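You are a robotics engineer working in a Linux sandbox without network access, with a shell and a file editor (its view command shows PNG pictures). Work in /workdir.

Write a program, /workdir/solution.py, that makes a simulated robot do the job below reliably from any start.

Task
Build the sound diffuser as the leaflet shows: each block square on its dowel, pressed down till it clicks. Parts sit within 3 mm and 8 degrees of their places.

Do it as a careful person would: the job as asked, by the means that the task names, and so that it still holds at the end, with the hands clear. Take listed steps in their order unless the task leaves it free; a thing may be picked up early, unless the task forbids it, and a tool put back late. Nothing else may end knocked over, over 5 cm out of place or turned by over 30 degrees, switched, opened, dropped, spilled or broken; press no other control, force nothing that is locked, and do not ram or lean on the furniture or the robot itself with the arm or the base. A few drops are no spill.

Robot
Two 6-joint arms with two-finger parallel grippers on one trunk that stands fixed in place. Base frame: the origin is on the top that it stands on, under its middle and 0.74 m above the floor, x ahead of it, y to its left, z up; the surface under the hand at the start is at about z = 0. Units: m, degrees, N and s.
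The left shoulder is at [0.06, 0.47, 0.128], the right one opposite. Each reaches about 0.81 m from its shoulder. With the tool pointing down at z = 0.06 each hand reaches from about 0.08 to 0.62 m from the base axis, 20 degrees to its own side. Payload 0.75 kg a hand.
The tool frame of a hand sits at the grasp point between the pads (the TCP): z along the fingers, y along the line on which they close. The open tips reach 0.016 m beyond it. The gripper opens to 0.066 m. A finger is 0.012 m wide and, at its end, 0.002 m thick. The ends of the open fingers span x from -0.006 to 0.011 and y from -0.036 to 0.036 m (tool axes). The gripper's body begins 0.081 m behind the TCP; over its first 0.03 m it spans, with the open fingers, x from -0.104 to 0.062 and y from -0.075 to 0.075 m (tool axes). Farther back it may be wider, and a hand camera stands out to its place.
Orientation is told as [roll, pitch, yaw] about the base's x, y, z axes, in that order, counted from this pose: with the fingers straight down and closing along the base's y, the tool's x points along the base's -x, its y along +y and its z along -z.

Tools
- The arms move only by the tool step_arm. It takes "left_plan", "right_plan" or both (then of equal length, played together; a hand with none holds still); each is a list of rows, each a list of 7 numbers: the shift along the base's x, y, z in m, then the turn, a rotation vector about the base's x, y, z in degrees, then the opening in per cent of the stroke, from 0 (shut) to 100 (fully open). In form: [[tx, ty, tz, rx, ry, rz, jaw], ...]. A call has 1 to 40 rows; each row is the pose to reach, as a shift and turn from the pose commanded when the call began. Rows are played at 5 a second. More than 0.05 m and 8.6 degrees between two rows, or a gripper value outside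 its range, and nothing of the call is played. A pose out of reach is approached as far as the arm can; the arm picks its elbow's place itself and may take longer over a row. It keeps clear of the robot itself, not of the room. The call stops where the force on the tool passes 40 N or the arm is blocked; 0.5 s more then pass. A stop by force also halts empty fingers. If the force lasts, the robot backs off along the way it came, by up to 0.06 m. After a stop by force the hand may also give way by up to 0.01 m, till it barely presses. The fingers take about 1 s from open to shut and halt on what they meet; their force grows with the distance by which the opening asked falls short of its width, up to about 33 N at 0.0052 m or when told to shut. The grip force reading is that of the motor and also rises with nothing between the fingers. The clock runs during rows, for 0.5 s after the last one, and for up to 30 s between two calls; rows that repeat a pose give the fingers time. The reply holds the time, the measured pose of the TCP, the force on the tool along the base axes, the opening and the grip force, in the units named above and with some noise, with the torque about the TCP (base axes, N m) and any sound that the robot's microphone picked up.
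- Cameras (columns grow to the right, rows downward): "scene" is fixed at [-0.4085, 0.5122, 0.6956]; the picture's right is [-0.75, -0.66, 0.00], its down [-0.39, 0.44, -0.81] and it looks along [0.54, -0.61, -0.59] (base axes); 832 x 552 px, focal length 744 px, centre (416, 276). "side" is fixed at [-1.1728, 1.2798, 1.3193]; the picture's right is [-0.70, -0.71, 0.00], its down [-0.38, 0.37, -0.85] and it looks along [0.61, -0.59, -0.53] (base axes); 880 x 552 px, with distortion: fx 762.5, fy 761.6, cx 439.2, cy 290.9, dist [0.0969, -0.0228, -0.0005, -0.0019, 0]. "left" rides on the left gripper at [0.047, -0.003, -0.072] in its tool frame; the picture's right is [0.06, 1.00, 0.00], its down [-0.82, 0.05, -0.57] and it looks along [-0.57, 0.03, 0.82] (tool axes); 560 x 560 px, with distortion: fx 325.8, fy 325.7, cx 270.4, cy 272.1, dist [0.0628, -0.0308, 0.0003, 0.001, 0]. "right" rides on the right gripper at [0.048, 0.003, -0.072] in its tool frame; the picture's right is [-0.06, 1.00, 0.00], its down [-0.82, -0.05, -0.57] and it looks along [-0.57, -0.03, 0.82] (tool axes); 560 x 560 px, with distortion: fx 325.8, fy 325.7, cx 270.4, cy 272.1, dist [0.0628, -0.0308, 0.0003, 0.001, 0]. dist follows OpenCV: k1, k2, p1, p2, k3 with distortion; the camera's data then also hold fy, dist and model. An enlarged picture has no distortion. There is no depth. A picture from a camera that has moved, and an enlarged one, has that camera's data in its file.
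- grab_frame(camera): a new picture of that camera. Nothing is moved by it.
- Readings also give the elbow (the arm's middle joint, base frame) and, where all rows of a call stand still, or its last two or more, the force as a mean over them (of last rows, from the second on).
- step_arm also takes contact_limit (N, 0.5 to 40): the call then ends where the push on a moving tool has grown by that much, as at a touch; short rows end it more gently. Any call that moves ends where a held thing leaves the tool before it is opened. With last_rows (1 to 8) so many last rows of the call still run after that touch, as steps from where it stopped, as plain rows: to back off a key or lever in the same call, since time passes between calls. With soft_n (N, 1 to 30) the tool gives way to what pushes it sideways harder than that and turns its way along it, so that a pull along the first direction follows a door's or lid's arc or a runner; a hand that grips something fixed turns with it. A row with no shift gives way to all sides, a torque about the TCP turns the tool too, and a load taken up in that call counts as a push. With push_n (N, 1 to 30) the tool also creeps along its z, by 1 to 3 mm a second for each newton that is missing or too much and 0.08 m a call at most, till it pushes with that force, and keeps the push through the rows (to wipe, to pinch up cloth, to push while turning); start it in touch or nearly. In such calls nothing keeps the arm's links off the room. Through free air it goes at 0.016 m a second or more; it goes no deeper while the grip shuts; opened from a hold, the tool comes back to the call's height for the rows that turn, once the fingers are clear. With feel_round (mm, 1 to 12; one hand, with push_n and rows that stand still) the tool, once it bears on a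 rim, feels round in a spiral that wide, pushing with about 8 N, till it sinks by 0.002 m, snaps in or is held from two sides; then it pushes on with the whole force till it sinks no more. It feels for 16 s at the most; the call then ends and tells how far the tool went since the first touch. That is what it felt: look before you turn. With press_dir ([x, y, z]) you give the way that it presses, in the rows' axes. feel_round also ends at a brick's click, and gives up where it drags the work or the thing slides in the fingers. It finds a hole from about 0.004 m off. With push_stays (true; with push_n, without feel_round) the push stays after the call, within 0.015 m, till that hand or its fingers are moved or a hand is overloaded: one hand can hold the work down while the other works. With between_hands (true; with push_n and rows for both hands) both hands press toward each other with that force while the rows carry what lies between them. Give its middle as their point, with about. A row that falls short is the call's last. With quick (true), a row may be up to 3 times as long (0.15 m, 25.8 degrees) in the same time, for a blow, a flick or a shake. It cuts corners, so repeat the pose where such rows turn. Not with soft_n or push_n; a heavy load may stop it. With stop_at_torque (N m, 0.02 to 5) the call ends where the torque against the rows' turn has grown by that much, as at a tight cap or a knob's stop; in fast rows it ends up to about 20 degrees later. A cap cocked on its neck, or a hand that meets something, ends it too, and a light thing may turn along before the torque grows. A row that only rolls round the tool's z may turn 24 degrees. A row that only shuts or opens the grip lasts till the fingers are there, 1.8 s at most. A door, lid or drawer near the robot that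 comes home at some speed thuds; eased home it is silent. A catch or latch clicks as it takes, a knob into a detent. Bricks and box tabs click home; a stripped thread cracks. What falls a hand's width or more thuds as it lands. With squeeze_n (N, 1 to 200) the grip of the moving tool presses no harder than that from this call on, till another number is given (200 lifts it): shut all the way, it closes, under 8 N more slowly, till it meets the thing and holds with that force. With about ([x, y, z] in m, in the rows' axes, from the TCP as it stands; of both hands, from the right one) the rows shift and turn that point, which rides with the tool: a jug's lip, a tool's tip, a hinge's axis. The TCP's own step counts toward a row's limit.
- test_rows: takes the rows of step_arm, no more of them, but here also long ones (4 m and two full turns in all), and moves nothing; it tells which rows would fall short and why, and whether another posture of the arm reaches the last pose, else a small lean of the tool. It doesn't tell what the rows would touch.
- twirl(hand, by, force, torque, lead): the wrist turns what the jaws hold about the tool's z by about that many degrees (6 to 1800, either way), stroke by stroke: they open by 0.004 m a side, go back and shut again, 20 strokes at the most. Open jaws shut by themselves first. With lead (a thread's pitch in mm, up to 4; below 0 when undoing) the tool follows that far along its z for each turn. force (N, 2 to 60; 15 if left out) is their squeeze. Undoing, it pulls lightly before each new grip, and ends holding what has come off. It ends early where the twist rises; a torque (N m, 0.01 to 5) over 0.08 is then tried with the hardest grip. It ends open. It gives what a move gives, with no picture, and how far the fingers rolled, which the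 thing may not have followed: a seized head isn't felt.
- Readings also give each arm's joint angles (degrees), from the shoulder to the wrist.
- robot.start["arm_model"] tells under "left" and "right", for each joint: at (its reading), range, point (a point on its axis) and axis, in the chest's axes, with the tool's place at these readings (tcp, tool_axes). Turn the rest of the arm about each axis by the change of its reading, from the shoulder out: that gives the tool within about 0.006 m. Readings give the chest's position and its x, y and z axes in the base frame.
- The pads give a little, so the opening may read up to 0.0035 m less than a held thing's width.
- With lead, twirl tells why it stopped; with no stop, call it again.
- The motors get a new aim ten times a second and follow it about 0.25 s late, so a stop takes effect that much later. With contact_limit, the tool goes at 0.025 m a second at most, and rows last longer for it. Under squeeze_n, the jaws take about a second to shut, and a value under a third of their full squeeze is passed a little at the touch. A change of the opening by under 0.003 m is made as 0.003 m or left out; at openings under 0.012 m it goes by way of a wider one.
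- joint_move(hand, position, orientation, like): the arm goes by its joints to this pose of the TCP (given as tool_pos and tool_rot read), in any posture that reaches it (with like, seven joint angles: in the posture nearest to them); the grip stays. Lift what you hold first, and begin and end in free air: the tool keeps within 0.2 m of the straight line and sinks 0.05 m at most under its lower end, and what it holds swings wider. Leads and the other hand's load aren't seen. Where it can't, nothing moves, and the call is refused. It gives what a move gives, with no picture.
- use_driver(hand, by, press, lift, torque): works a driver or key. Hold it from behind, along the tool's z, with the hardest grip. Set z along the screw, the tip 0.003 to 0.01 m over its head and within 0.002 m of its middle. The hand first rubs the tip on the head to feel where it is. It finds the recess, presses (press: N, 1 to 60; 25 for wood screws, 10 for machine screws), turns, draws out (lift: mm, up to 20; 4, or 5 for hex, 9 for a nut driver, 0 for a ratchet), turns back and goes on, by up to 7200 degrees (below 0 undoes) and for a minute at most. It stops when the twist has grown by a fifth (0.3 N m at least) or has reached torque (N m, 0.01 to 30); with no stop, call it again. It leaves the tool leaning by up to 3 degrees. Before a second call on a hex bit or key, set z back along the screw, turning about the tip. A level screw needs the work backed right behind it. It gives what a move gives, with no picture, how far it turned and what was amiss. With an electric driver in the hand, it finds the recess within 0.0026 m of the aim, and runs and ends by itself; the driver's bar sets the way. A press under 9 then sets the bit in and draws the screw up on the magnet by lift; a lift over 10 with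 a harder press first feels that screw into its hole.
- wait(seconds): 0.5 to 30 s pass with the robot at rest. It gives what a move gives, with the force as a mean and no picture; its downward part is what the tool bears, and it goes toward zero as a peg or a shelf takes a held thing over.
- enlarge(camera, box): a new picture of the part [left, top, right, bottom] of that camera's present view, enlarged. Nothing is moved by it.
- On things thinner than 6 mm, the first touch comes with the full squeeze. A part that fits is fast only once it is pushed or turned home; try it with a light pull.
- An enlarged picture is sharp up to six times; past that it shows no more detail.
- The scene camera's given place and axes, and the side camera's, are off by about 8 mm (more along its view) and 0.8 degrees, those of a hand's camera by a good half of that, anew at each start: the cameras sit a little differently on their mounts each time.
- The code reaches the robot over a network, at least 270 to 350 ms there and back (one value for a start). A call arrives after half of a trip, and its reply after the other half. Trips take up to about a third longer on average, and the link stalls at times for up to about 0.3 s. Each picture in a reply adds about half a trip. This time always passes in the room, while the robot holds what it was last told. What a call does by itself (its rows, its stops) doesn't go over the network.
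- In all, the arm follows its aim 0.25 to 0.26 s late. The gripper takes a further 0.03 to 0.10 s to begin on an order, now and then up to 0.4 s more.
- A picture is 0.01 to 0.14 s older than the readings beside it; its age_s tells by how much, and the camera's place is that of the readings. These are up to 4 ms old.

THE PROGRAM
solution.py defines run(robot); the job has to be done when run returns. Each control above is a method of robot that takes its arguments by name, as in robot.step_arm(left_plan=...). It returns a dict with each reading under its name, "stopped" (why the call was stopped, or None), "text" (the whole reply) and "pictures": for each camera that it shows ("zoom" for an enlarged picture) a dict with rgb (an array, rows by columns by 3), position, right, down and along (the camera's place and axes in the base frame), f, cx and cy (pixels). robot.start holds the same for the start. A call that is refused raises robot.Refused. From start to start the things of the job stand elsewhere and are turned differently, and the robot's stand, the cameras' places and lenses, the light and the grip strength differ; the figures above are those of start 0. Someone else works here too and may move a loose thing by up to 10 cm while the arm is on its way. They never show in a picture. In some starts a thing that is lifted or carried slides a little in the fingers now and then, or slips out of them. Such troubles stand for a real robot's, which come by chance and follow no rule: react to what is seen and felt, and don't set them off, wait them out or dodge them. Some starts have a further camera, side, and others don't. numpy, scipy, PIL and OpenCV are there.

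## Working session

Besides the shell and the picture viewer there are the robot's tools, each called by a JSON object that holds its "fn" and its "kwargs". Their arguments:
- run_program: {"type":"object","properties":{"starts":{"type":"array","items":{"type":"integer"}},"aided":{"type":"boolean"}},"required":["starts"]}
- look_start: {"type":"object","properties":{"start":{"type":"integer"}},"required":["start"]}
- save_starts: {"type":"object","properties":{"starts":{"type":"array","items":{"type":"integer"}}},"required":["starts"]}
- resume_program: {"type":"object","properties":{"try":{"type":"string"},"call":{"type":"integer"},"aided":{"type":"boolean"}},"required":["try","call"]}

Start 0 reads:
time_s: 0.0
left_tool_pos: [0.3436, 0.0786, 0.2159]
left_tool_rot: [1.1, 0.8, -0.4]
left_wrist_force: [0.5, -0.3, 0.1]
left_torque: [0.01, -0.02, -0.03]
left_finger_gap: 0.066
left_grasp_force: 0.0
left_joint angles: [54.0, 27.8, 0.0, 52.7, 0.1, 101.0, 53.6]
left_elbow: [0.173, 0.3142, 0.3661]
right_tool_pos: [0.371, -0.2776, 0.2474]
right_tool_rot: [-0.6, 1.0, 0.1]
right_wrist_force: [-0.4, -0.2, 1.0]
right_torque: [-0.01, -0.03, -0.01]
right_finger_gap: 0.066
right_grasp_force: 0.2
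right_joint angles: [31.7, 2.2, 0.0, 83.7, 0.0, 95.4, 31.6]
right_elbow: [0.1198, -0.4328, 0.426]
chest position: [0.0002, -0.0, 0.1279]
chest axes: [[1.0, 0.0, 0.0], [0.0, 1.0, 0.0], [0.0, 0.0, 1.0]]
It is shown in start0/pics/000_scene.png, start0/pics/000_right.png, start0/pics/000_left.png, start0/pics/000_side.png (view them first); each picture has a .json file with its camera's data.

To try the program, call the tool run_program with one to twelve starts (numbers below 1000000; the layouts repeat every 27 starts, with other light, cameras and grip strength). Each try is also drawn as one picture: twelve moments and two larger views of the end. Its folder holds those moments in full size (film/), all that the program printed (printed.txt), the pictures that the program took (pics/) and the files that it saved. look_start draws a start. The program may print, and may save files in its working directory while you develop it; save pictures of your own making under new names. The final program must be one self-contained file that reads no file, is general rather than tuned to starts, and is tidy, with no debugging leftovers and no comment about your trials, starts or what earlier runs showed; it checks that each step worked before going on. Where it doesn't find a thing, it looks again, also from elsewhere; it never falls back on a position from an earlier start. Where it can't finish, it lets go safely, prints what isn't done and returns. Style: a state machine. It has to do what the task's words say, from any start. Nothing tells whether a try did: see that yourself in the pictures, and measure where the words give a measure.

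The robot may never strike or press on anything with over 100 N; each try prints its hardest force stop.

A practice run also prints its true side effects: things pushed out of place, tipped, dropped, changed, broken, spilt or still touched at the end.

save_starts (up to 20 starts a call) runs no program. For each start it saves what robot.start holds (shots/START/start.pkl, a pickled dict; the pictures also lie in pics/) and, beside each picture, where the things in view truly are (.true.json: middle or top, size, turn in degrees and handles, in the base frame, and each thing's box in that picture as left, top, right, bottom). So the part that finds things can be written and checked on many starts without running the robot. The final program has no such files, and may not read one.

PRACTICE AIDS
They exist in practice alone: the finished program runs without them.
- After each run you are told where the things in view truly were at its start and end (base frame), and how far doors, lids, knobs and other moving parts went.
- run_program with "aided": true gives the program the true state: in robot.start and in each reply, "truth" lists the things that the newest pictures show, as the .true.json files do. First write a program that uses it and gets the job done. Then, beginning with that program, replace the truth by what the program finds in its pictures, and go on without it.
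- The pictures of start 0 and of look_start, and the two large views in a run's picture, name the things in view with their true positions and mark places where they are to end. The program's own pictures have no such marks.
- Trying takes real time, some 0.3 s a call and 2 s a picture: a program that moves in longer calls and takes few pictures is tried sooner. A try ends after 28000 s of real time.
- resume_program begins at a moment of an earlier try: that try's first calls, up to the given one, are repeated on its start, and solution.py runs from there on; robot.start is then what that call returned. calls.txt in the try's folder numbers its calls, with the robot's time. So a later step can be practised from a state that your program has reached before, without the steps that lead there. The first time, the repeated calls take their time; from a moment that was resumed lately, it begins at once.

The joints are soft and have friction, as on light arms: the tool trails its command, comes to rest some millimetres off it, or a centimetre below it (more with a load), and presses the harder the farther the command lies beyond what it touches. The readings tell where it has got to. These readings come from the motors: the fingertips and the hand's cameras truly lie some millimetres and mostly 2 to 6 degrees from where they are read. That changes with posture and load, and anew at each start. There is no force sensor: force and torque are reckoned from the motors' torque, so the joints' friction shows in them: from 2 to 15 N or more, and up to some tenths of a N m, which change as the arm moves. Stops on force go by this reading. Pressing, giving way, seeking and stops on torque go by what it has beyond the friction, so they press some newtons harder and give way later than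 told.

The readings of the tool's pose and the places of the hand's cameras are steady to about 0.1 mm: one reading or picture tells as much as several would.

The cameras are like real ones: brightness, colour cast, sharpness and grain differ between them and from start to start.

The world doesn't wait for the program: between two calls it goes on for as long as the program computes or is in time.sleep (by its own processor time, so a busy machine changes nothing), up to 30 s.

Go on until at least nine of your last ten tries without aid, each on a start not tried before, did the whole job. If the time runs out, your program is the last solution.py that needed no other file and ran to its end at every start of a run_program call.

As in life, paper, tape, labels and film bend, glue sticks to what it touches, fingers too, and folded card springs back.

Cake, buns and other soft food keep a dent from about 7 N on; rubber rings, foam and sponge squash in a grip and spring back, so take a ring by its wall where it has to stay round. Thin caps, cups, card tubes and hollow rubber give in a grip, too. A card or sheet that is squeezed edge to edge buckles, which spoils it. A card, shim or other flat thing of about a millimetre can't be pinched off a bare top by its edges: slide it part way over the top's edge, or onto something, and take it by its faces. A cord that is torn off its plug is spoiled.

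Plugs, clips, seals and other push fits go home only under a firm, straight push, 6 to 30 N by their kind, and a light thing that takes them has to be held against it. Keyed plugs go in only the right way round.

```bash
cd /workdir; ls -laR . | head -60; for f in start0/pics/*.json; do echo $f; cat $f; echo; done; nproc; free -g; python3 -c "import cv2, scipy, numpy; print(cv2.__version__, scipy.__version__, numpy.__version__)"
```

```text
.:
total 16
drwxr-xr-x  4 agent agent 4096 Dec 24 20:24 .
drwxr-xr-x 22 root  root  4096 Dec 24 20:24 ..
drwxr-xr-x  2 agent agent 4096 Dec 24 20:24 pics
drwxr-xr-x  3 agent agent 4096 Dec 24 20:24 start0

./pics:
total 8
drwxr-xr-x 2 agent agent 4096 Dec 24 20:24 .
drwxr-xr-x 4 agent agent 4096 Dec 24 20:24 ..

./start0:
total 12
drwxr-xr-x 3 agent agent 4096 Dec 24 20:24 .
drwxr-xr-x 4 agent agent 4096 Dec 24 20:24 ..
drwxr-xr-x 2 agent agent 4096 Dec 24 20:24 pics

./start0/pics:
total 1992
drwxr-xr-x 2 agent agent   4096 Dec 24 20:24 .
drwxr-xr-x 3 agent agent   4096 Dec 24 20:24 ..
-rw-r--r-- 1 agent agent    273 Jan  1  1970 000_left.json
-rw-r--r-- 1 agent agent 411558 Jan  1  1970 000_left.png
-rw-r--r-- 1 agent agent    278 Jan  1  1970 000_right.json
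-rw-r--r-- 1 agent agent 379503 Jan  1  1970 000_right.png
-rw-r--r-- 1 agent agent    199 Jan  1  1970 000_scene.json
-rw-r--r-- 1 agent agent 576042 Jan  1  1970 000_scene.png
-rw-r--r-- 1 agent agent    278 Jan  1  1970 000_side.json
-rw-r--r-- 1 agent agent 640624 Jan  1  1970 000_side.png
start0/pics/000_left.json
{"position": [0.2974, 0.0755, 0.2882], "right": [-0.0527, 0.9984, 0.0205], "down": [0.8257, 0.032, 0.5632], "along": [0.5616, 0.0466, -0.826], "f": 325.8, "cx": 270.4, "cy": 272.1, "fy": 325.7, "dist": [0.0628, -0.0308, 0.0003, 0.001, 0], "model": "radial", "age_s": 0.023}
start0/pics/000_right.json
{"position": [0.3256, -0.2736, 0.3197], "right": [0.0573, 0.9983, -0.0118], "down": [0.8273, -0.0408, 0.5603], "along": [0.5589, -0.0418, -0.8282], "f": 325.8, "cx": 270.4, "cy": 272.1, "fy": 325.7, "dist": [0.0628, -0.0308, 0.0003, 0.001, 0], "model": "radial", "age_s": 0.032}
start0/pics/000_scene.json
{"position": [-0.4085, 0.5122, 0.6956], "right": [-0.751, -0.6603, 0.0], "down": [-0.3866, 0.4397, -0.8107], "along": [0.5353, -0.6088, -0.5855], "f": 744.1, "cx": 416.0, "cy": 276.0, "age_s": 0.019}
start0/pics/000_side.json
{"position": [-1.1728, 1.2798, 1.3193], "right": [-0.6991, -0.715, 0.0], "down": [-0.3787, 0.3702, -0.8483], "along": [0.6066, -0.593, -0.5296], "f": 762.5, "cx": 439.2, "cy": 290.9, "fy": 761.6, "dist": [0.0969, -0.0228, -0.0005, -0.0019, 0], "model": "radial", "age_s": 0.047}
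2
               total        used        free      shared  buff/cache   available
Mem:               3           0           3           0           0           3
Swap:              0           0           0
4.12.0 1.16.1 2.3.5
```

View /workdir/start0/pics/000_scene.png

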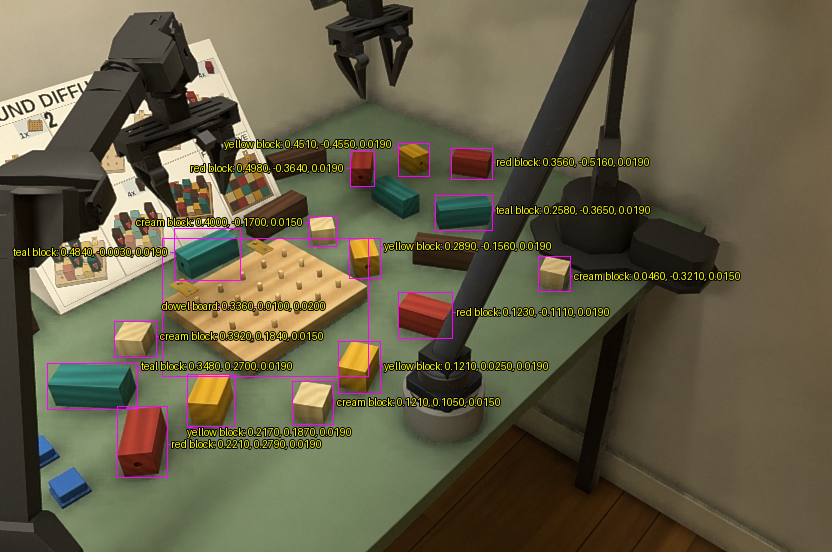

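View /workdir/start0/pics/000_right.png

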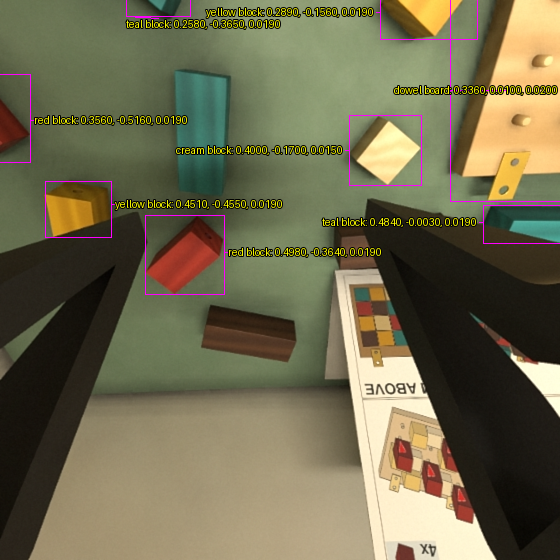

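View /workdir/start0/pics/000_left.png

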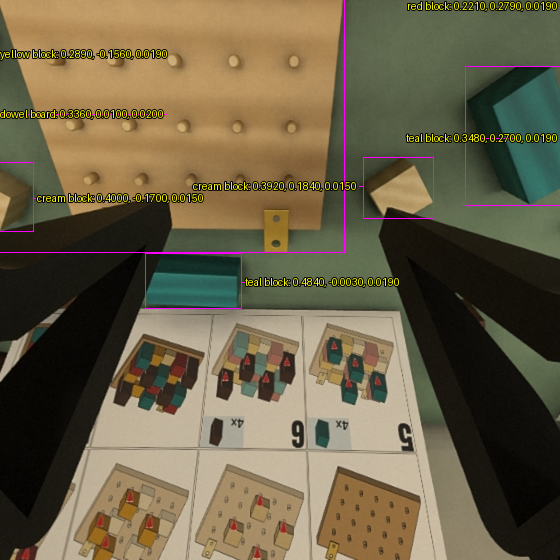

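View /workdir/start0/pics/000_side.png

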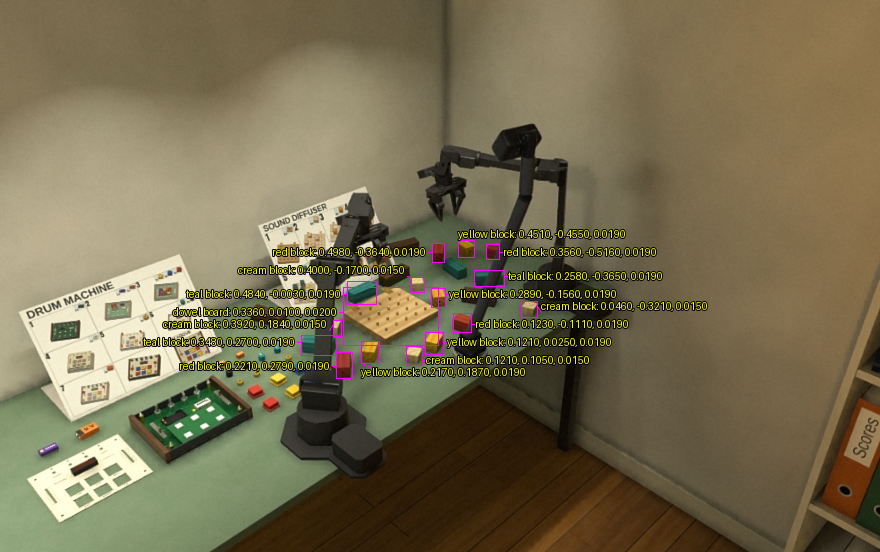

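{"fn": "save_starts", "kwargs": {"starts": [0,1,2,3,4,5,6,7,8,9,10,11,12,13,14,15,16,17,18,19]}}

```text
shots/0: start.pkl, pics/000_scene.true.json, pics/000_right.true.json, pics/000_left.true.json, pics/000_side.true.json
shots/1: start.pkl, pics/000_scene.true.json, pics/000_right.true.json, pics/000_left.true.json, pics/000_side.true.json
shots/2: start.pkl, pics/000_scene.true.json, pics/000_right.true.json, pics/000_left.true.json, pics/000_side.true.json
shots/3: start.pkl, pics/000_scene.true.json, pics/000_right.true.json, pics/000_left.true.json, pics/000_side.true.json
shots/4: start.pkl, pics/000_scene.true.json, pics/000_right.true.json, pics/000_left.true.json, pics/000_side.true.json
shots/5: start.pkl, pics/000_scene.true.json, pics/000_right.true.json, pics/000_left.true.json, pics/000_side.true.json
shots/6: start.pkl, pics/000_scene.true.json, pics/000_right.true.json, pics/000_left.true.json, pics/000_side.true.json
shots/7: start.pkl, pics/000_scene.true.json, pics/000_right.true.json, pics/000_left.true.json, pics/000_side.true.json
shots/8: start.pkl, pics/000_scene.true.json, pics/000_right.true.json, pics/000_left.true.json, pics/000_side.true.json
shots/9: start.pkl, pics/000_scene.true.json, pics/000_right.true.json, pics/000_left.true.json, pics/000_side.true.json
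shots/10: start.pkl, pics/000_scene.true.json, pics/000_right.true.json, pics/000_left.true.json, pics/000_side.true.json
shots/11: start.pkl, pics/000_scene.true.json, pics/000_right.true.json, pics/000_left.true.json, pics/000_side.true.json
shots/12: start.pkl, pics/000_scene.true.json, pics/000_right.true.json, pics/000_left.true.json, pics/000_side.true.json
shots/13: start.pkl, pics/000_scene.true.json, pics/000_right.true.json, pics/000_left.true.json, pics/000_side.true.json
shots/14: start.pkl, pics/000_scene.true.json, pics/000_right.true.json, pics/000_left.true.json, pics/000_side.true.json
shots/15: start.pkl, pics/000_scene.true.json, pics/000_right.true.json, pics/000_left.true.json, pics/000_side.true.json
shots/16: start.pkl, pics/000_scene.true.json, pics/000_right.true.json, pics/000_left.true.json, pics/000_side.true.json
shots/17: start.pkl, pics/000_scene.true.json, pics/000_right.true.json, pics/000_left.true.json, pics/000_side.true.json
shots/18: start.pkl, pics/000_scene.true.json, pics/000_right.true.json, pics/000_left.true.json, pics/000_side.true.json
shots/19: start.pkl, pics/000_scene.true.json, pics/000_right.true.json, pics/000_left.true.json, pics/000_side.true.json
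```

```bash
cd /workdir; ls shots/0 shots/0/pics shots/1/pics; cat shots/0/pics/000_scene.true.json; python3 - <<'E'
import pickle
s=pickle.load(open('shots/0/start.pkl','rb'))
for k,v in s.items():
    if k=='pictures':
        for c,p in v.items(): print(c,{a:(b.shape if hasattr(b,'shape') and b.size>10 else b) for a,b in p.items()})
    else: print(k,':',v)
E
```

```text
shots/0:
pics
start.pkl

shots/0/pics:
000_left.json
000_left.png
000_left.true.json
000_right.json
000_right.png
000_right.true.json
000_scene.json
000_scene.png
000_scene.true.json
000_side.json
000_side.png
000_side.true.json

shots/1/pics:
000_left.json
000_left.png
000_left.true.json
000_right.json
000_right.png
000_right.true.json
000_scene.json
000_scene.png
000_scene.true.json
000_side.json
000_side.png
000_side.true.json
{"time_s": 0.0, "things": [{"name": "dowel board", "centre": [0.336, 0.01, 0.02], "size": [0.22, 0.218, 0.039], "yaw": -90.0, "tilt": 0, "foot_top_z": [0.0, 0.039], "box": [162, 238, 368, 376]}, {"name": "cream block", "centre": [0.392, 0.184, 0.015], "size": [0.038, 0.038, 0.03], "yaw": 127.0, "tilt": 0, "foot_top_z": [0.0, 0.03], "box": [114, 321, 156, 357]}, {"name": "cream block", "centre": [0.4, -0.17, 0.015], "size": [0.038, 0.038, 0.03], "yaw": -36.0, "tilt": 0, "foot_top_z": [0.0, 0.03], "box": [309, 216, 336, 246]}, {"name": "cream block", "centre": [0.121, 0.105, 0.015], "size": [0.038, 0.038, 0.03], "yaw": -60.0, "tilt": 0, "foot_top_z": [0.0, 0.03], "box": [292, 381, 333, 424]}, {"name": "cream block", "centre": [0.046, -0.321, 0.015], "size": [0.038, 0.038, 0.03], "yaw": -71.0, "tilt": 0, "foot_top_z": [0.0, 0.03], "box": [538, 256, 570, 291]}, {"name": "yellow block", "centre": [0.451, -0.455, 0.019], "size": [0.038, 0.038, 0.05], "yaw": -12.0, "tilt": 90, "foot_top_z":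 [0.0, 0.038], "box": [398, 143, 429, 176]}, {"name": "yellow block", "centre": [0.121, 0.025, 0.019], "size": [0.038, 0.038, 0.05], "yaw": 114.0, "tilt": 90, "foot_top_z": [0.0, 0.038], "box": [338, 341, 380, 393]}, {"name": "yellow block", "centre": [0.289, -0.156, 0.019], "size": [0.038, 0.038, 0.05], "yaw": -35.0, "tilt": 90, "foot_top_z": [0.0, 0.038], "box": [349, 238, 380, 278]}, {"name": "yellow block", "centre": [0.217, 0.187, 0.019], "size": [0.038, 0.038, 0.05], "yaw": 126.0, "tilt": 90, "foot_top_z": [0.0, 0.038], "box": [187, 374, 234, 426]}, {"name": "red block", "centre": [0.123, -0.111, 0.019], "size": [0.038, 0.038, 0.07], "yaw": -164.0, "tilt": 90, "foot_top_z": [0.0, 0.038], "box": [398, 292, 452, 338]}, {"name": "red block", "centre": [0.498, -0.364, 0.019], "size": [0.038, 0.038, 0.07], "yaw": -50.0, "tilt": 90, "foot_top_z": [0.0, 0.038], "box": [350, 151, 374, 186]}, {"name": "red block", "centre": [0.356, -0.516, 0.019], "size": [0.038, 0.038, 0.07], "yaw": -156.0, "tilt": 90, "foot_top_z": [0.0, 0.038], "box": [451, 148, 492, 179]}, {"name": "red block", "centre": [0.221, 0.279, 0.019], "size": [0.038, 0.038, 0.07], "yaw": -41.0, "tilt": 90, "foot_top_z": [0.0, 0.038], "box": [117, 406, 167, 477]}, {"name": "teal block", "centre": [0.484, -0.003, 0.019], "size": [0.038, 0.038, 0.09], "yaw": -93.0, "tilt": 90, "foot_top_z": [0.0, 0.038], "box": [174, 228, 240, 280]}, {"name": "teal block", "centre": [0.348, 0.27, 0.019], "size": [0.038, 0.038, 0.09], "yaw": -142.0, "tilt": 90, "foot_top_z": [0.0, 0.038], "box": [47, 363, 137, 409]}, {"name": "teal block", "centre": [0.258, -0.365, 0.019], "size": [0.038, 0.038, 0.09], "yaw": 51.0, "tilt": 90, "foot_top_z": [0.0, 0.038], "box": [435, 195, 492, 230]}]}stopped : None
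text : time_s: 0.0
left_tool_pos: [0.3436, 0.0786, 0.2159]
left_tool_rot: [1.1, 0.8, -0.4]
left_wrist_force: [0.5, -0.3, 0.1]
left_torque: [0.01, -0.02, -0.03]
left_finger_gap: 0.066
left_grasp_force: 0.0
left_joint angles: [54.0, 27.8, 0.0, 52.7, 0.1, 101.0, 53.6]
left_elbow: [0.173, 0.3142, 0.3661]
right_tool_pos: [0.371, -0.2776, 0.2474]
right_tool_rot: [-0.6, 1.0, 0.1]
right_wrist_force: [-0.4, -0.2, 1.0]
right_torque: [-0.01, -0.03, -0.01]
right_finger_gap: 0.066
right_grasp_force: 0.2
right_joint angles: [31.7, 2.2, 0.0, 83.7, 0.0, 95.4, 31.6]
right_elbow: [0.1198, -0.4328, 0.426]
chest position: [0.0002, -0.0, 0.1279]
chest axes: [[1.0, 0.0, 0.0], [0.0, 1.0, 0.0], [0.0, 0.0, 1.0]]
time_s : 0.0
left_tool_pos : [0.3436, 0.0786, 0.2159]
left_tool_rot : [1.1, 0.8, -0.4]
left_wrist_force : [0.5, -0.3, 0.1]
left_torque : [0.01, -0.02, -0.03]
left_finger_gap : 0.066
left_grasp_force : 0.0
left_joint angles : [54.0, 27.8, 0.0, 52.7, 0.1, 101.0, 53.6]
left_elbow : [0.173, 0.3142, 0.3661]
right_tool_pos : [0.371, -0.2776, 0.2474]
right_tool_rot : [-0.6, 1.0, 0.1]
right_wrist_force : [-0.4, -0.2, 1.0]
right_torque : [-0.01, -0.03, -0.01]
right_finger_gap : 0.066
right_grasp_force : 0.2
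right_joint angles : [31.7, 2.2, 0.0, 83.7, 0.0, 95.4, 31.6]
right_elbow : [0.1198, -0.4328, 0.426]
chest position : [0.0002, -0.0, 0.1279]
chest axes : [[1.0, 0.0, 0.0], [0.0, 1.0, 0.0], [0.0, 0.0, 1.0]]
scene {'position': array([-0.4085,  0.5122,  0.6956]), 'right': array([-0.751 , -0.6603,  0.    ]), 'down': array([-0.3866,  0.4397, -0.8107]), 'along': array([ 0.5353, -0.6088, -0.5855]), 'f': 744.1, 'cx': 416.0, 'cy': 276.0, 'age_s': 0.019, 'rgb': (552, 832, 3)}
right {'position': array([ 0.3256, -0.2736,  0.3197]), 'right': array([ 0.0573,  0.9983, -0.0118]), 'down': array([ 0.8273, -0.0408,  0.5603]), 'along': array([ 0.5589, -0.0418, -0.8282]), 'f': 325.8, 'cx': 270.4, 'cy': 272.1, 'fy': 325.7, 'dist': array([ 0.0628, -0.0308,  0.0003,  0.001 ,  0.    ]), 'model': 'radial', 'age_s': 0.032, 'rgb': (560, 560, 3)}
left {'position': array([0.2974, 0.0755, 0.2882]), 'right': array([-0.0527,  0.9984,  0.0205]), 'down': array([0.8257, 0.032 , 0.5632]), 'along': array([ 0.5616,  0.0466, -0.826 ]), 'f': 325.8, 'cx': 270.4, 'cy': 272.1, 'fy': 325.7, 'dist': array([ 0.0628, -0.0308,  0.0003,  0.001 ,  0.    ]), 'model': 'radial', 'age_s': 0.023, 'rgb': (560, 560, 3)}
side {'position': array([-1.1728,  1.2798,  1.3193]), 'right': array([-0.6991, -0.715 ,  0.    ]), 'down': array([-0.3787,  0.3702, -0.8483]), 'along': array([ 0.6066, -0.593 , -0.5296]), 'f': 762.5, 'cx': 439.2, 'cy': 290.9, 'fy': 761.6, 'dist': array([ 0.0969, -0.0228, -0.0005, -0.0019,  0.    ]), 'model': 'radial', 'age_s': 0.047, 'rgb': (552, 880, 3)}
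arm_model : {'left': {'at': [54.05, 27.76, 0.0, 52.66, 0.06, 100.98, 53.62], 'range': [[-175.0, 175.0], [-104.0, 70.0], [0.0, 0.0], [2.0, 178.0], [-175.0, 175.0], [-105.0, 126.0], [-175.0, 175.0]], 'point': [[0.06, 0.47, -0.048], [0.06, 0.47, 0.0], [0.06, 0.47, 0.0], [0.173, 0.3142, 0.2378], [0.2888, 0.1546, 0.2711], [0.3466, 0.0748, 0.2877], [0.3451, 0.0768, 0.183]], 'axis': [[0.0, 0.0, -1.0], [0.8095, 0.5871, 0.0], [0.0, 0.0, 0.0], [0.8095, 0.5871, 0.0], [-0.5789, 0.7982, -0.1665], [0.8096, 0.5869, -0.0011], [0.0152, -0.0191, 0.9997]], 'slides': [False, False, False, False, False, False, False], 'tcp': [0.3437, 0.0786, 0.088], 'tool_axes': [[-0.9999, 0.0067, 0.0145], [0.007, 0.9998, 0.019], [-0.0144, 0.0191, -0.9997]]}, 'right': {'at': [31.75, 2.16, 0.0, 83.73, 0.0, 95.35, 31.56], 'range': [[-175.0, 175.0], [-104.0, 70.0], [0.0, 0.0], [2.0, 178.0], [-175.0, 175.0], [-105.0, 126.0], [-175.0, 175.0]], 'point': [[0.06, -0.47, -0.048], [0.06, -0.47, 0.0], [0.06, -0.47, 0.0], [0.1202, -0.4327, 0.2976], [0.2898, -0.3278, 0.3119], [0.3747, -0.2753, 0.3191], [0.3727, -0.2765, 0.2144]], 'axis': [[0.0, 0.0, 1.0], [-0.5262, 0.8504, 0.0], [0.0, 0.0, 0.0], [-0.5262, 0.8504, 0.0], [0.8482, 0.5248, 0.0718], [-0.5262, 0.8504, 0.0], [-0.0183, -0.0114, -0.9998]], 'slides': [False, False, False, False, False, False, False], 'tcp': [0.3711, -0.2776, 0.1194], 'tool_axes': [[-0.9998, -0.0024, 0.0175], [-0.0026, 0.9999, -0.0113], [-0.0175, -0.0114, -0.9998]]}}
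```

```bash
cd /workdir; python3 - <<'E'
import pickle,json,glob,cv2,numpy as np
ims=[]
for i in range(20):
    s=pickle.load(open(f'shots/{i}/start.pkl','rb'))
    th={}
    for f in glob.glob(f'shots/{i}/pics/*.true.json'):
        for t in json.load(open(f))['things']:
            th[(t['name'],tuple(t['centre']))]=t
    b=[t for t in th.values() if 'board' in t['name']]
    from collections import Counter
    print(i,list(s['pictures']),[(t['centre'],t['yaw'],t['size']) for t in b],dict(Counter((t['name'].split()[0],t['tilt']) for t in th.values())), s['left_tool_pos'], s['right_tool_pos'],s['chest position'], s['arm_model']['left']['point'][1])
    ims.append(s['pictures']['scene']['rgb'])
ims=[cv2.resize(i,(624,414)) for i in ims]
m=np.vstack([np.hstack(ims[r*3:r*3+3]) for r in range(3)])
cv2.imwrite('m.png',m[...,::-1])
E
```

```text
0 ['scene', 'right', 'left', 'side'] [([0.336, 0.01, 0.02], -90.0, [0.22, 0.218, 0.039])] {('dowel', 0): 1, ('cream', 0): 4, ('yellow', 90): 4, ('red', 90): 4, ('teal', 90): 3} [0.3436, 0.0786, 0.2159] [0.371, -0.2776, 0.2474] [0.0002, -0.0, 0.1279] [0.06, 0.47, 0.0]
1 ['scene', 'right', 'left', 'side'] [([0.237, 0.036, 0.02], 91.0, [0.22, 0.218, 0.039])] {('dowel', 0): 1, ('cream', 0): 4, ('yellow', 90): 4, ('red', 90): 4, ('teal', 90): 3} [0.3442, 0.0766, 0.2174] [0.3219, -0.1433, 0.2184] [-0.0, 0.0, 0.128] [0.06, 0.47, 0.0]
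2 ['scene', 'right', 'left', 'side'] [([0.331, 0.0, 0.02], -92.0, [0.22, 0.218, 0.039])] {('dowel', 0): 1, ('cream', 0): 4, ('yellow', 90): 4, ('red', 90): 4, ('teal', 90): 3} [0.2816, 0.063, 0.2707] [0.3031, -0.1825, 0.2808] [0.0, 0.0001, 0.1279] [0.06, 0.47, 0.0]
3 ['scene', 'right', 'left', 'side'] [([0.323, 0.001, 0.02], -92.0, [0.22, 0.218, 0.039])] {('dowel', 0): 1, ('cream', 0): 4, ('yellow', 90): 4, ('red', 90): 4, ('teal', 90): 3} [0.3449, 0.0695, 0.2162] [0.4198, -0.3164, 0.2181] [0.0, 0.0001, 0.1281] [0.06, 0.47, 0.0]
4 ['scene', 'right', 'left', 'side'] [([0.286, 0.06, 0.02], -90.0, [0.22, 0.218, 0.039])] {('dowel', 0): 1, ('cream', 0): 4, ('yellow', 90): 4, ('red', 90): 4, ('teal', 90): 3} [0.3357, 0.1073, 0.2171] [0.3005, -0.1864, 0.2495] [-0.0001, 0.0001, 0.128] [0.06, 0.47, 0.0]
5 ['scene', 'right', 'left', 'side'] [([0.336, 0.06, 0.02], -90.0, [0.22, 0.218, 0.039])] {('dowel', 0): 1, ('cream', 0): 4, ('yellow', 90): 4, ('red', 90): 4, ('teal', 90): 3} [0.3431, 0.0852, 0.253] [0.3584, -0.2137, 0.2182] [-0.0001, -0.0001, 0.1279] [0.06, 0.47, 0.0]
6 ['scene', 'right', 'left', 'side'] [([0.286, 0.01, 0.02], -90.0, [0.22, 0.218, 0.039])] {('dowel', 0): 1, ('cream', 0): 4, ('yellow', 90): 4, ('red', 90): 4, ('teal', 90): 3} [0.2873, 0.0007, 0.2156] [0.3385, -0.2458, 0.2678] [0.0, -0.0002, 0.128] [0.06, 0.47, 0.0]
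7 ['scene', 'right', 'left', 'side'] [([0.377, 0.038, 0.02], -94.0, [0.22, 0.218, 0.039])] {('dowel', 0): 1, ('cream', 0): 4, ('yellow', 90): 4, ('red', 90): 4, ('teal', 90): 3} [0.3252, 0.136, 0.2172] [0.3372, -0.0997, 0.2169] [0.0, 0.0, 0.128] [0.06, 0.47, 0.0]
8 ['scene', 'right', 'left', 'side'] [([0.336, 0.01, 0.02], -90.0, [0.22, 0.218, 0.039])] {('dowel', 0): 1, ('cream', 0): 4, ('yellow', 90): 4, ('red', 90): 4, ('teal', 90): 3} [0.2797, 0.0707, 0.2739] [0.3976, -0.2484, 0.2182] [0.0001, 0.0, 0.1279] [0.06, 0.47, 0.0]
9 ['scene', 'right', 'left', 'side'] [([0.336, 0.01, 0.02], -90.0, [0.22, 0.218, 0.039])] {('dowel', 0): 1, ('cream', 0): 4, ('yellow', 90): 4, ('red', 90): 4, ('teal', 90): 3} [0.3363, 0.1068, 0.2165] [0.3951, -0.4683, 0.2099] [-0.0, 0.0, 0.1279] [0.06, 0.47, 0.0]
10 ['scene', 'right', 'left', 'side'] [([0.336, 0.01, 0.02], -90.0, [0.22, 0.218, 0.039])] {('dowel', 0): 1, ('cream', 0): 4, ('yellow', 90): 4, ('red', 90): 4, ('teal', 90): 3} [0.3507, 0.0374, 0.216] [0.3947, -0.4709, 0.2076] [-0.0001, 0.0001, 0.1279] [0.06, 0.47, 0.0]
11 ['scene', 'right', 'left', 'side'] [([0.336, 0.06, 0.02], -90.0, [0.22, 0.218, 0.039])] {('dowel', 0): 1, ('cream', 0): 4, ('yellow', 90): 4, ('red', 90): 4, ('teal', 90): 3} [0.3302, 0.124, 0.2168] [0.3949, -0.4684, 0.2114] [0.0001, 0.0002, 0.1282] [0.06, 0.47, 0.0]
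12 ['scene', 'right', 'left', 'side'] [([0.377, 0.066, 0.02], -97.0, [0.22, 0.218, 0.039])] {('dowel', 0): 1, ('cream', 0): 4, ('yellow', 90): 4, ('red', 90): 4, ('teal', 90): 3} [0.3275, 0.1309, 0.2179] [0.3165, -0.1572, 0.2708] [0.0002, 0.0001, 0.128] [0.06, 0.47, 0.0]
13 ['scene', 'right', 'left', 'side'] [([0.374, -0.074, 0.02], 97.0, [0.22, 0.218, 0.039])] {('dowel', 0): 1, ('cream', 0): 4, ('yellow', 90): 4, ('red', 90): 4, ('teal', 90): 3} [0.3476, 0.0609, 0.2379] [0.3951, -0.4701, 0.2293] [0.0, 0.0, 0.1281] [0.06, 0.47, 0.0]
14 ['scene', 'right', 'left', 'side'] [([0.313, 0.057, 0.02], 1.0, [0.22, 0.218, 0.039])] {('dowel', 0): 1, ('cream', 0): 4, ('yellow', 90): 4, ('red', 90): 4, ('teal', 90): 3} [0.3273, 0.1323, 0.2183] [0.2769, -0.0812, 0.2564] [-0.0001, 0.0, 0.128] [0.06, 0.47, 0.0]
15 ['scene', 'right', 'left', 'side'] [([0.372, 0.017, 0.02], 89.0, [0.22, 0.218, 0.039])] {('dowel', 0): 1, ('cream', 0): 4, ('yellow', 90): 4, ('red', 90): 4, ('teal', 90): 3} [0.3463, 0.0673, 0.2429] [0.3565, -0.2161, 0.2189] [-0.0, 0.0001, 0.1279] [0.06, 0.47, 0.0]
16 ['scene', 'right', 'left', 'side'] [([0.195, 0.021, 0.02], -17.0, [0.22, 0.218, 0.039])] {('dowel', 0): 1, ('cream', 0): 4, ('yellow', 90): 4, ('red', 90): 4, ('teal', 90): 3} [0.341, 0.0891, 0.2176] [0.3487, -0.2309, 0.2518] [0.0, 0.0, 0.128] [0.06, 0.47, 0.0]
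17 ['scene', 'right', 'left', 'side'] [([0.286, 0.06, 0.02], -90.0, [0.22, 0.218, 0.039])] {('dowel', 0): 1, ('cream', 0): 4, ('yellow', 90): 4, ('red', 90): 4, ('teal', 90): 3} [0.3402, 0.092, 0.217] [0.3947, -0.4715, 0.2117] [-0.0001, 0.0001, 0.1278] [0.06, 0.47, 0.0]
18 ['scene', 'right', 'left', 'side'] [([0.283, 0.04, 0.02], -174.0, [0.22, 0.218, 0.039])] {('dowel', 0): 1, ('cream', 0): 4, ('yellow', 90): 4, ('red', 90): 4, ('teal', 90): 3} [0.3468, 0.0623, 0.2171] [0.2981, -0.1897, 0.2622] [-0.0, -0.0002, 0.128] [0.06, 0.47, 0.0]
19 ['scene', 'right', 'left', 'side'] [([0.352, 0.028, 0.02], -87.0, [0.22, 0.218, 0.039])] {('dowel', 0): 1, ('cream', 0): 4, ('yellow', 90): 4, ('red', 90): 4, ('teal', 90): 3} [0.2785, 0.0761, 0.2733] [0.3132, -0.1627, 0.2178] [-0.0001, -0.0001, 0.128] [0.06, 0.47, 0.0]
```

View /workdir/m.png

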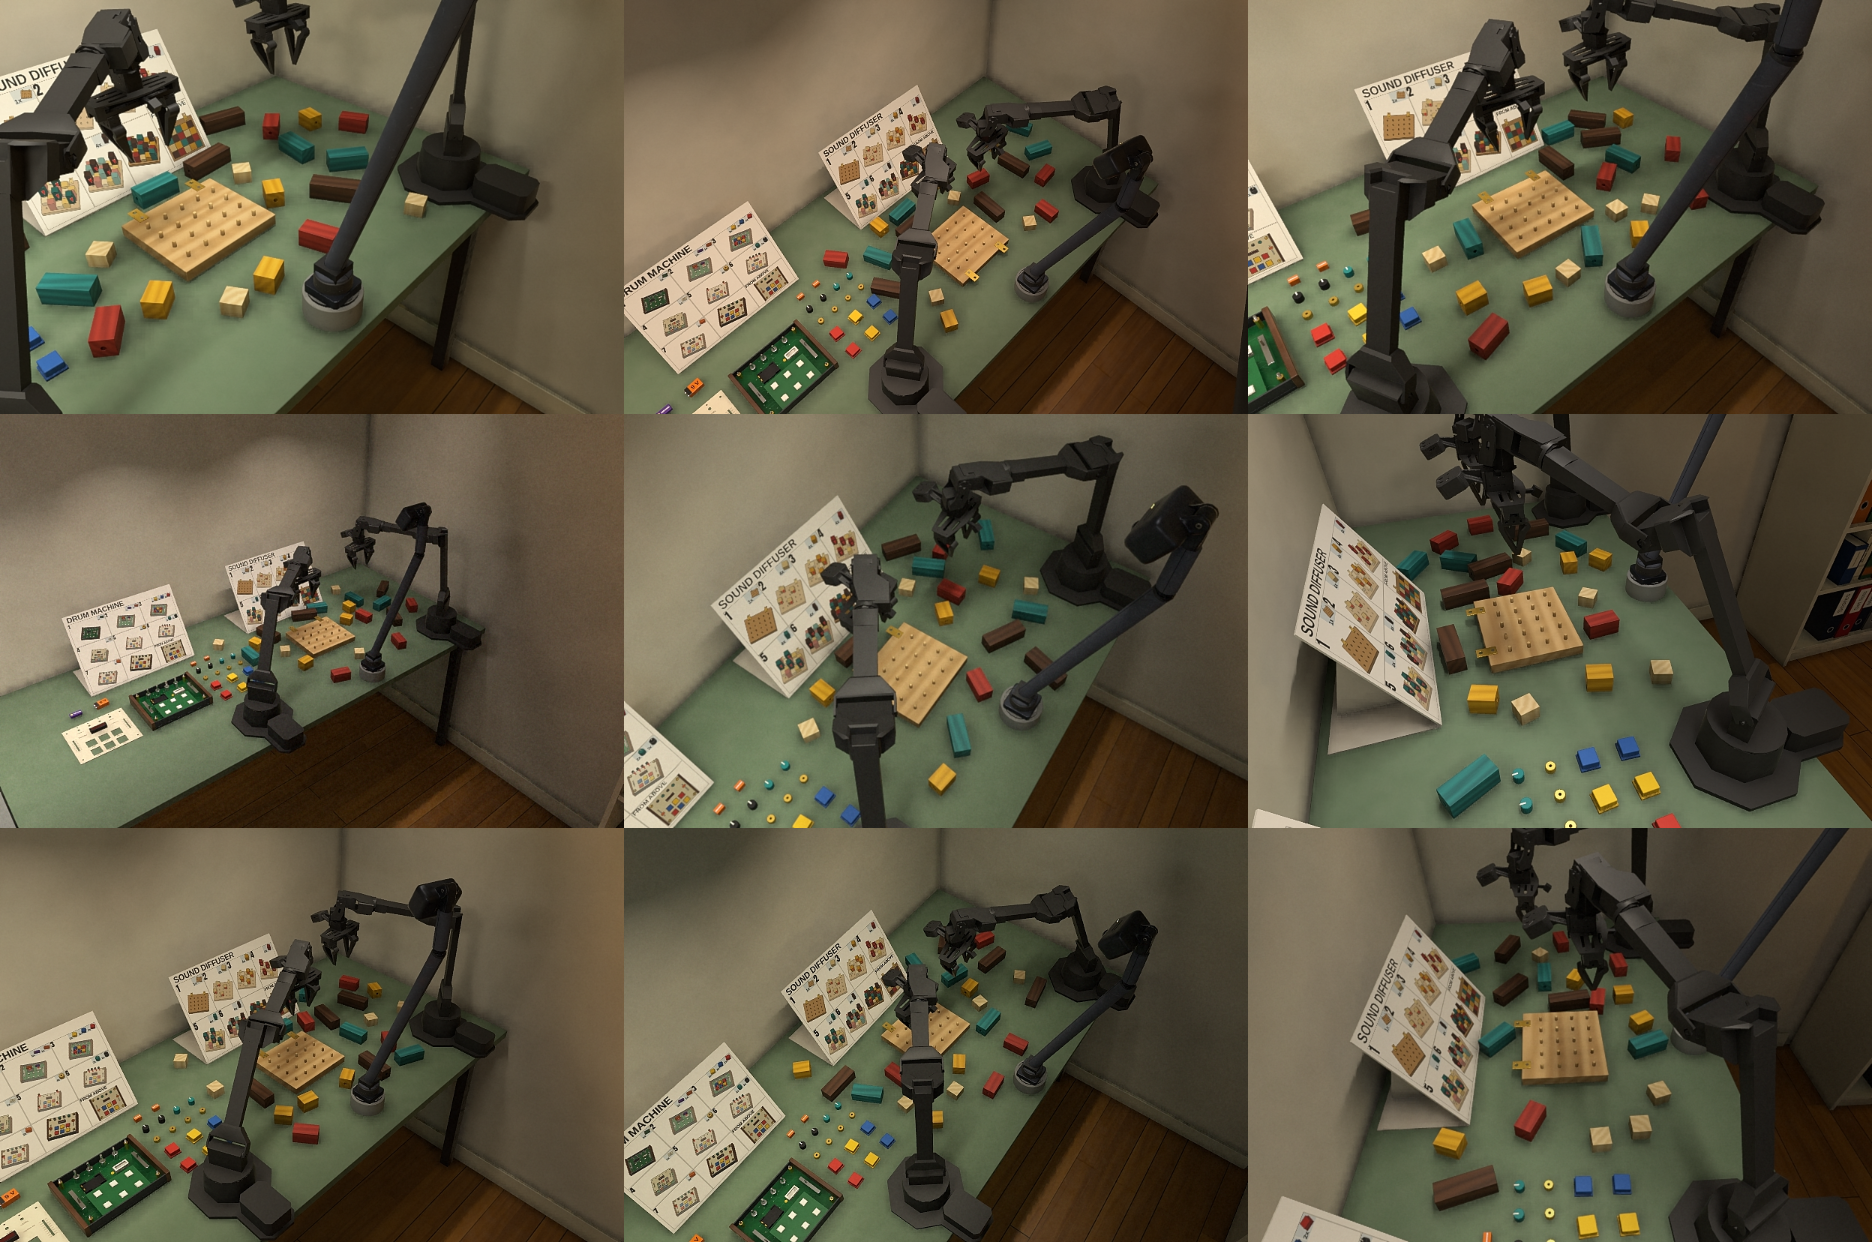

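```bash
cd /workdir; mkdir -p dev; cat > solution.py <<'E'
import numpy as np, cv2
from scipy.spatial.transform import Rotation as Rot
R0=np.diag([-1.,1,-1])
def pose(r,h):
    return np.array(r[h+'_tool_pos']), Rot.from_euler('xyz',r[h+'_tool_rot'],degrees=True).as_matrix()@R0
def go(robot,r,h,p,rpy,jaw=100):
    p0,R_=pose(r,h)
    R1=Rot.from_euler('xyz',rpy,degrees=True).as_matrix()@R0
    d=np.array(p)-p0; w=Rot.from_matrix(R1@R_.T).as_rotvec(degrees=True)
    n=int(max(1,np.ceil(np.linalg.norm(d)/0.04),np.ceil(np.linalg.norm(w)/8)))
    rows=[[*map(float,d*k/n),*map(float,w*k/n),jaw] for k in range(1,n+1)]
    rows+= [rows[-1]]*2
    return robot.step_arm(**{h+'_plan':rows})
def run(robot):
    r=robot.start
    r=go(robot,r,'right',[0.3,-0.35,0.25],[0,0,0])
    print(r['text'], r['pictures'].keys())
    r=go(robot,r,'left',[0.36,0.03,0.2],[0,-25,0])
    print(r['text'])
    r=robot.grab_frame(camera='left')
    print(r['text'], r.keys())
    r=robot.enlarge(camera='left',box=[130,0,430,300])
    print(r['text'], {k:v for k,v in r['pictures']['zoom'].items() if k!='rgb'}, r['pictures']['zoom']['rgb'].shape)
    r=robot.wait(seconds=0.5)
    r=go(robot,r,'left',[0.36,0.03,0.25],[0,-55,0])
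    r=robot.grab_frame(camera='left')
    r=robot.enlarge(camera='left',box=[80,0,480,400])
    r=robot.grab_frame(camera='scene')
E
```

```text
(no output)
```

{"fn": "run_program", "kwargs": {"starts": [0], "aided": true}}

```text
start 0: the program ran to its end; ended at 10 s after 9 calls; force stops 0; side effects: none; picture: runs/002_start0/film.png
truly, at the start (base frame, m): dowel board middle [0.336, 0.01, 0.02], turned -90.0 degrees; cream block middle [0.392, 0.184, 0.015], turned 127.0 degrees; cream block middle [0.4, -0.17, 0.015], turned -36.0 degrees; cream block middle [0.121, 0.105, 0.015], turned -60.0 degrees; cream block middle [0.046, -0.321, 0.015], turned -71.0 degrees; yellow block middle [0.451, -0.455, 0.019], turned -12.0 degrees; yellow block middle [0.121, 0.025, 0.019], turned 114.0 degrees; yellow block middle [0.289, -0.156, 0.019], turned -35.0 degrees; yellow block middle [0.217, 0.187, 0.019], turned 126.0 degrees; red block middle [0.123, -0.111, 0.019], turned -164.0 degrees; red block middle [0.498, -0.364, 0.019], turned -50.0 degrees; red block middle [0.356, -0.516, 0.019], turned -156.0 degrees; red block middle [0.221, 0.279, 0.019], turned -41.0 degrees; teal block middle [0.484, -0.003, 0.019], turned -93.0 degrees; teal block middle [0.348, 0.27, 0.019], turned -142.0 degrees; teal block middle [0.258, -0.365, 0.019], turned 51.0 degrees
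truly, at the end (base frame, m): dowel board middle [0.336, 0.01, 0.02], turned -90.0 degrees; cream block middle [0.392, 0.184, 0.015], turned 127.0 degrees; cream block middle [0.4, -0.17, 0.015], turned -36.0 degrees; cream block middle [0.121, 0.105, 0.015], turned -60.0 degrees; cream block middle [0.046, -0.321, 0.015], turned -71.0 degrees; yellow block middle [0.451, -0.455, 0.019], turned -12.0 degrees; yellow block middle [0.121, 0.025, 0.019], turned 114.0 degrees; yellow block middle [0.289, -0.156, 0.019], turned -35.0 degrees; yellow block middle [0.217, 0.187, 0.019], turned 126.0 degrees; red block middle [0.123, -0.111, 0.019], turned -164.0 degrees; red block middle [0.498, -0.364, 0.019], turned -50.0 degrees; red block middle [0.356, -0.516, 0.019], turned -156.0 degrees; red block middle [0.221, 0.279, 0.019], turned -41.0 degrees; teal block middle [0.484, -0.003, 0.019], turned -93.0 degrees; teal block middle [0.348, 0.27, 0.019], turned -142.0 degrees; teal block middle [0.258, -0.365, 0.019], turned 51.0 degrees
time_s: 1.8
left_tool_pos: [0.3438, 0.0787, 0.2159]
left_tool_rot: [1.1, 0.8, -0.4]
left_wrist_force: [0.4, 1.6, -0.2]
left_mean force: [0.05, 0.09, 0.11]
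left_torque: [-0.04, 0.03, 0.02]
left_finger_gap: 0.066
left_grasp_force: 0.0
left_joint angles: [54.1, 27.8, 0.0, 52.7, 0.0, 101.0, 53.6]
left_elbow: [0.173, 0.3142, 0.3661]
right_tool_pos: [0.3016, -0.348, 0.2523]
right_tool_rot: [0.0, 0.0, 0.2]
right_wrist_force: [2.7, 1.3, 1.3]
right_mean force: [1.88, 1.36, 1.44]
right_torque: [-0.04, 0.0, -0.01]
right_finger_gap: 0.066
right_grasp_force: 0.0
right_joint angles: [26.8, -16.6, 0.0, 102.9, 0.0, 93.8, 26.6]
right_elbow: [0.034, -0.483, 0.433]
right joints allow a turn about the tool's z of: [140.0, -200.0]
chest position: [0.0002, -0.0, 0.1279]
chest axes: [[1.0, 0.0, 0.0], [0.0, 1.0, 0.0], [0.0, 0.0, 1.0]] dict_keys([])
time_s: 3.8
left_tool_pos: [0.3596, 0.0294, 0.1963]
left_tool_rot: [0.6, -24.7, -0.9]
left_wrist_force: [1.6, -3.3, 0.9]
left_mean force: [2.37, -3.76, 1.41]
left_torque: [0.04, 0.01, -0.02]
left_finger_gap: 0.066
left_grasp_force: 0.0
left_joint angles: [63.9, 27.6, 0.0, 60.1, -22.4, 81.7, 64.3]
left_elbow: [0.1441, 0.298, 0.3659]
right_tool_pos: [0.3014, -0.3481, 0.2521]
right_tool_rot: [0.0, 0.0, 0.1]
right_wrist_force: [1.5, 1.3, 1.7]
right_mean force: [2.13, 1.26, 1.4]
right_torque: [-0.02, -0.03, -0.05]
right_finger_gap: 0.066
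right_grasp_force: 0.0
right_joint angles: [26.8, -16.7, 0.0, 102.9, 0.0, 93.8, 26.6]
right_elbow: [0.034, -0.483, 0.433]
left joints allow a turn about the tool's z of: [240.0, -110.0]
chest position: [0.0002, -0.0, 0.1279]
chest axes: [[1.0, 0.0, 0.0], [0.0, 1.0, 0.0], [0.0, 0.0, 1.0]]
taken dict_keys(['stopped', 'text', 'taken', 'truth', 'pictures'])
1.89 times; it has an f, cx and cy of its own {'position': array([0.2864, 0.0277, 0.2418]), 'right': array([-0.0429,  0.999 , -0.014 ]), 'down': array([0.5023, 0.0337, 0.8641]), 'along': array([ 0.8636,  0.03  , -0.5033]), 'f': 615.7, 'cx': 262.6, 'cy': 503.8, 'age_s': 0.048} (560, 560, 3)
```

```bash
cd /workdir; ls -R runs/002_start0; cat runs/002_start0/calls.txt; python3 - <<'E'
import cv2,glob,numpy as np
fs=sorted(glob.glob('runs/002_start0/pics/*zoom*.png'))
print(fs)
ims=[cv2.resize(cv2.imread(f)[::-1,::-1],None,fx=1.6,fy=1.6,interpolation=cv2.INTER_CUBIC) for f in fs]
cv2.imwrite('m.png',np.hstack(ims))
E
```

```text
runs/002_start0:
calls.txt
film
film.png
pics
printed.txt
solution.py

runs/002_start0/film:
00_0s.png
01_0s.png
02_6s.png
03_6s.png
04_6s.png
05_6s.png
06_9s.png
07_9s.png
08_9s.png
09_9s.png
10_10s.png
11_10s.png

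runs/002_start0/pics:
000_left.json
000_left.png
000_right.json
000_right.png
000_scene.json
000_scene.png
000_side.json
000_side.png
003_left.json
003_left.png
004_zoom.json
004_zoom.png
008_left.json
008_left.png
009_zoom.json
009_zoom.png
010_scene.json
010_scene.png
1 1.8 s step_arm
2 3.8 s step_arm
3 4.1 s grab_frame
4 4.6 s enlarge
5 6.0 s wait
6 8.1 s step_arm
7 8.4 s grab_frame
8 8.8 s enlarge
9 9.3 s grab_frame
['runs/002_start0/pics/004_zoom.png', 'runs/002_start0/pics/009_zoom.png']
```

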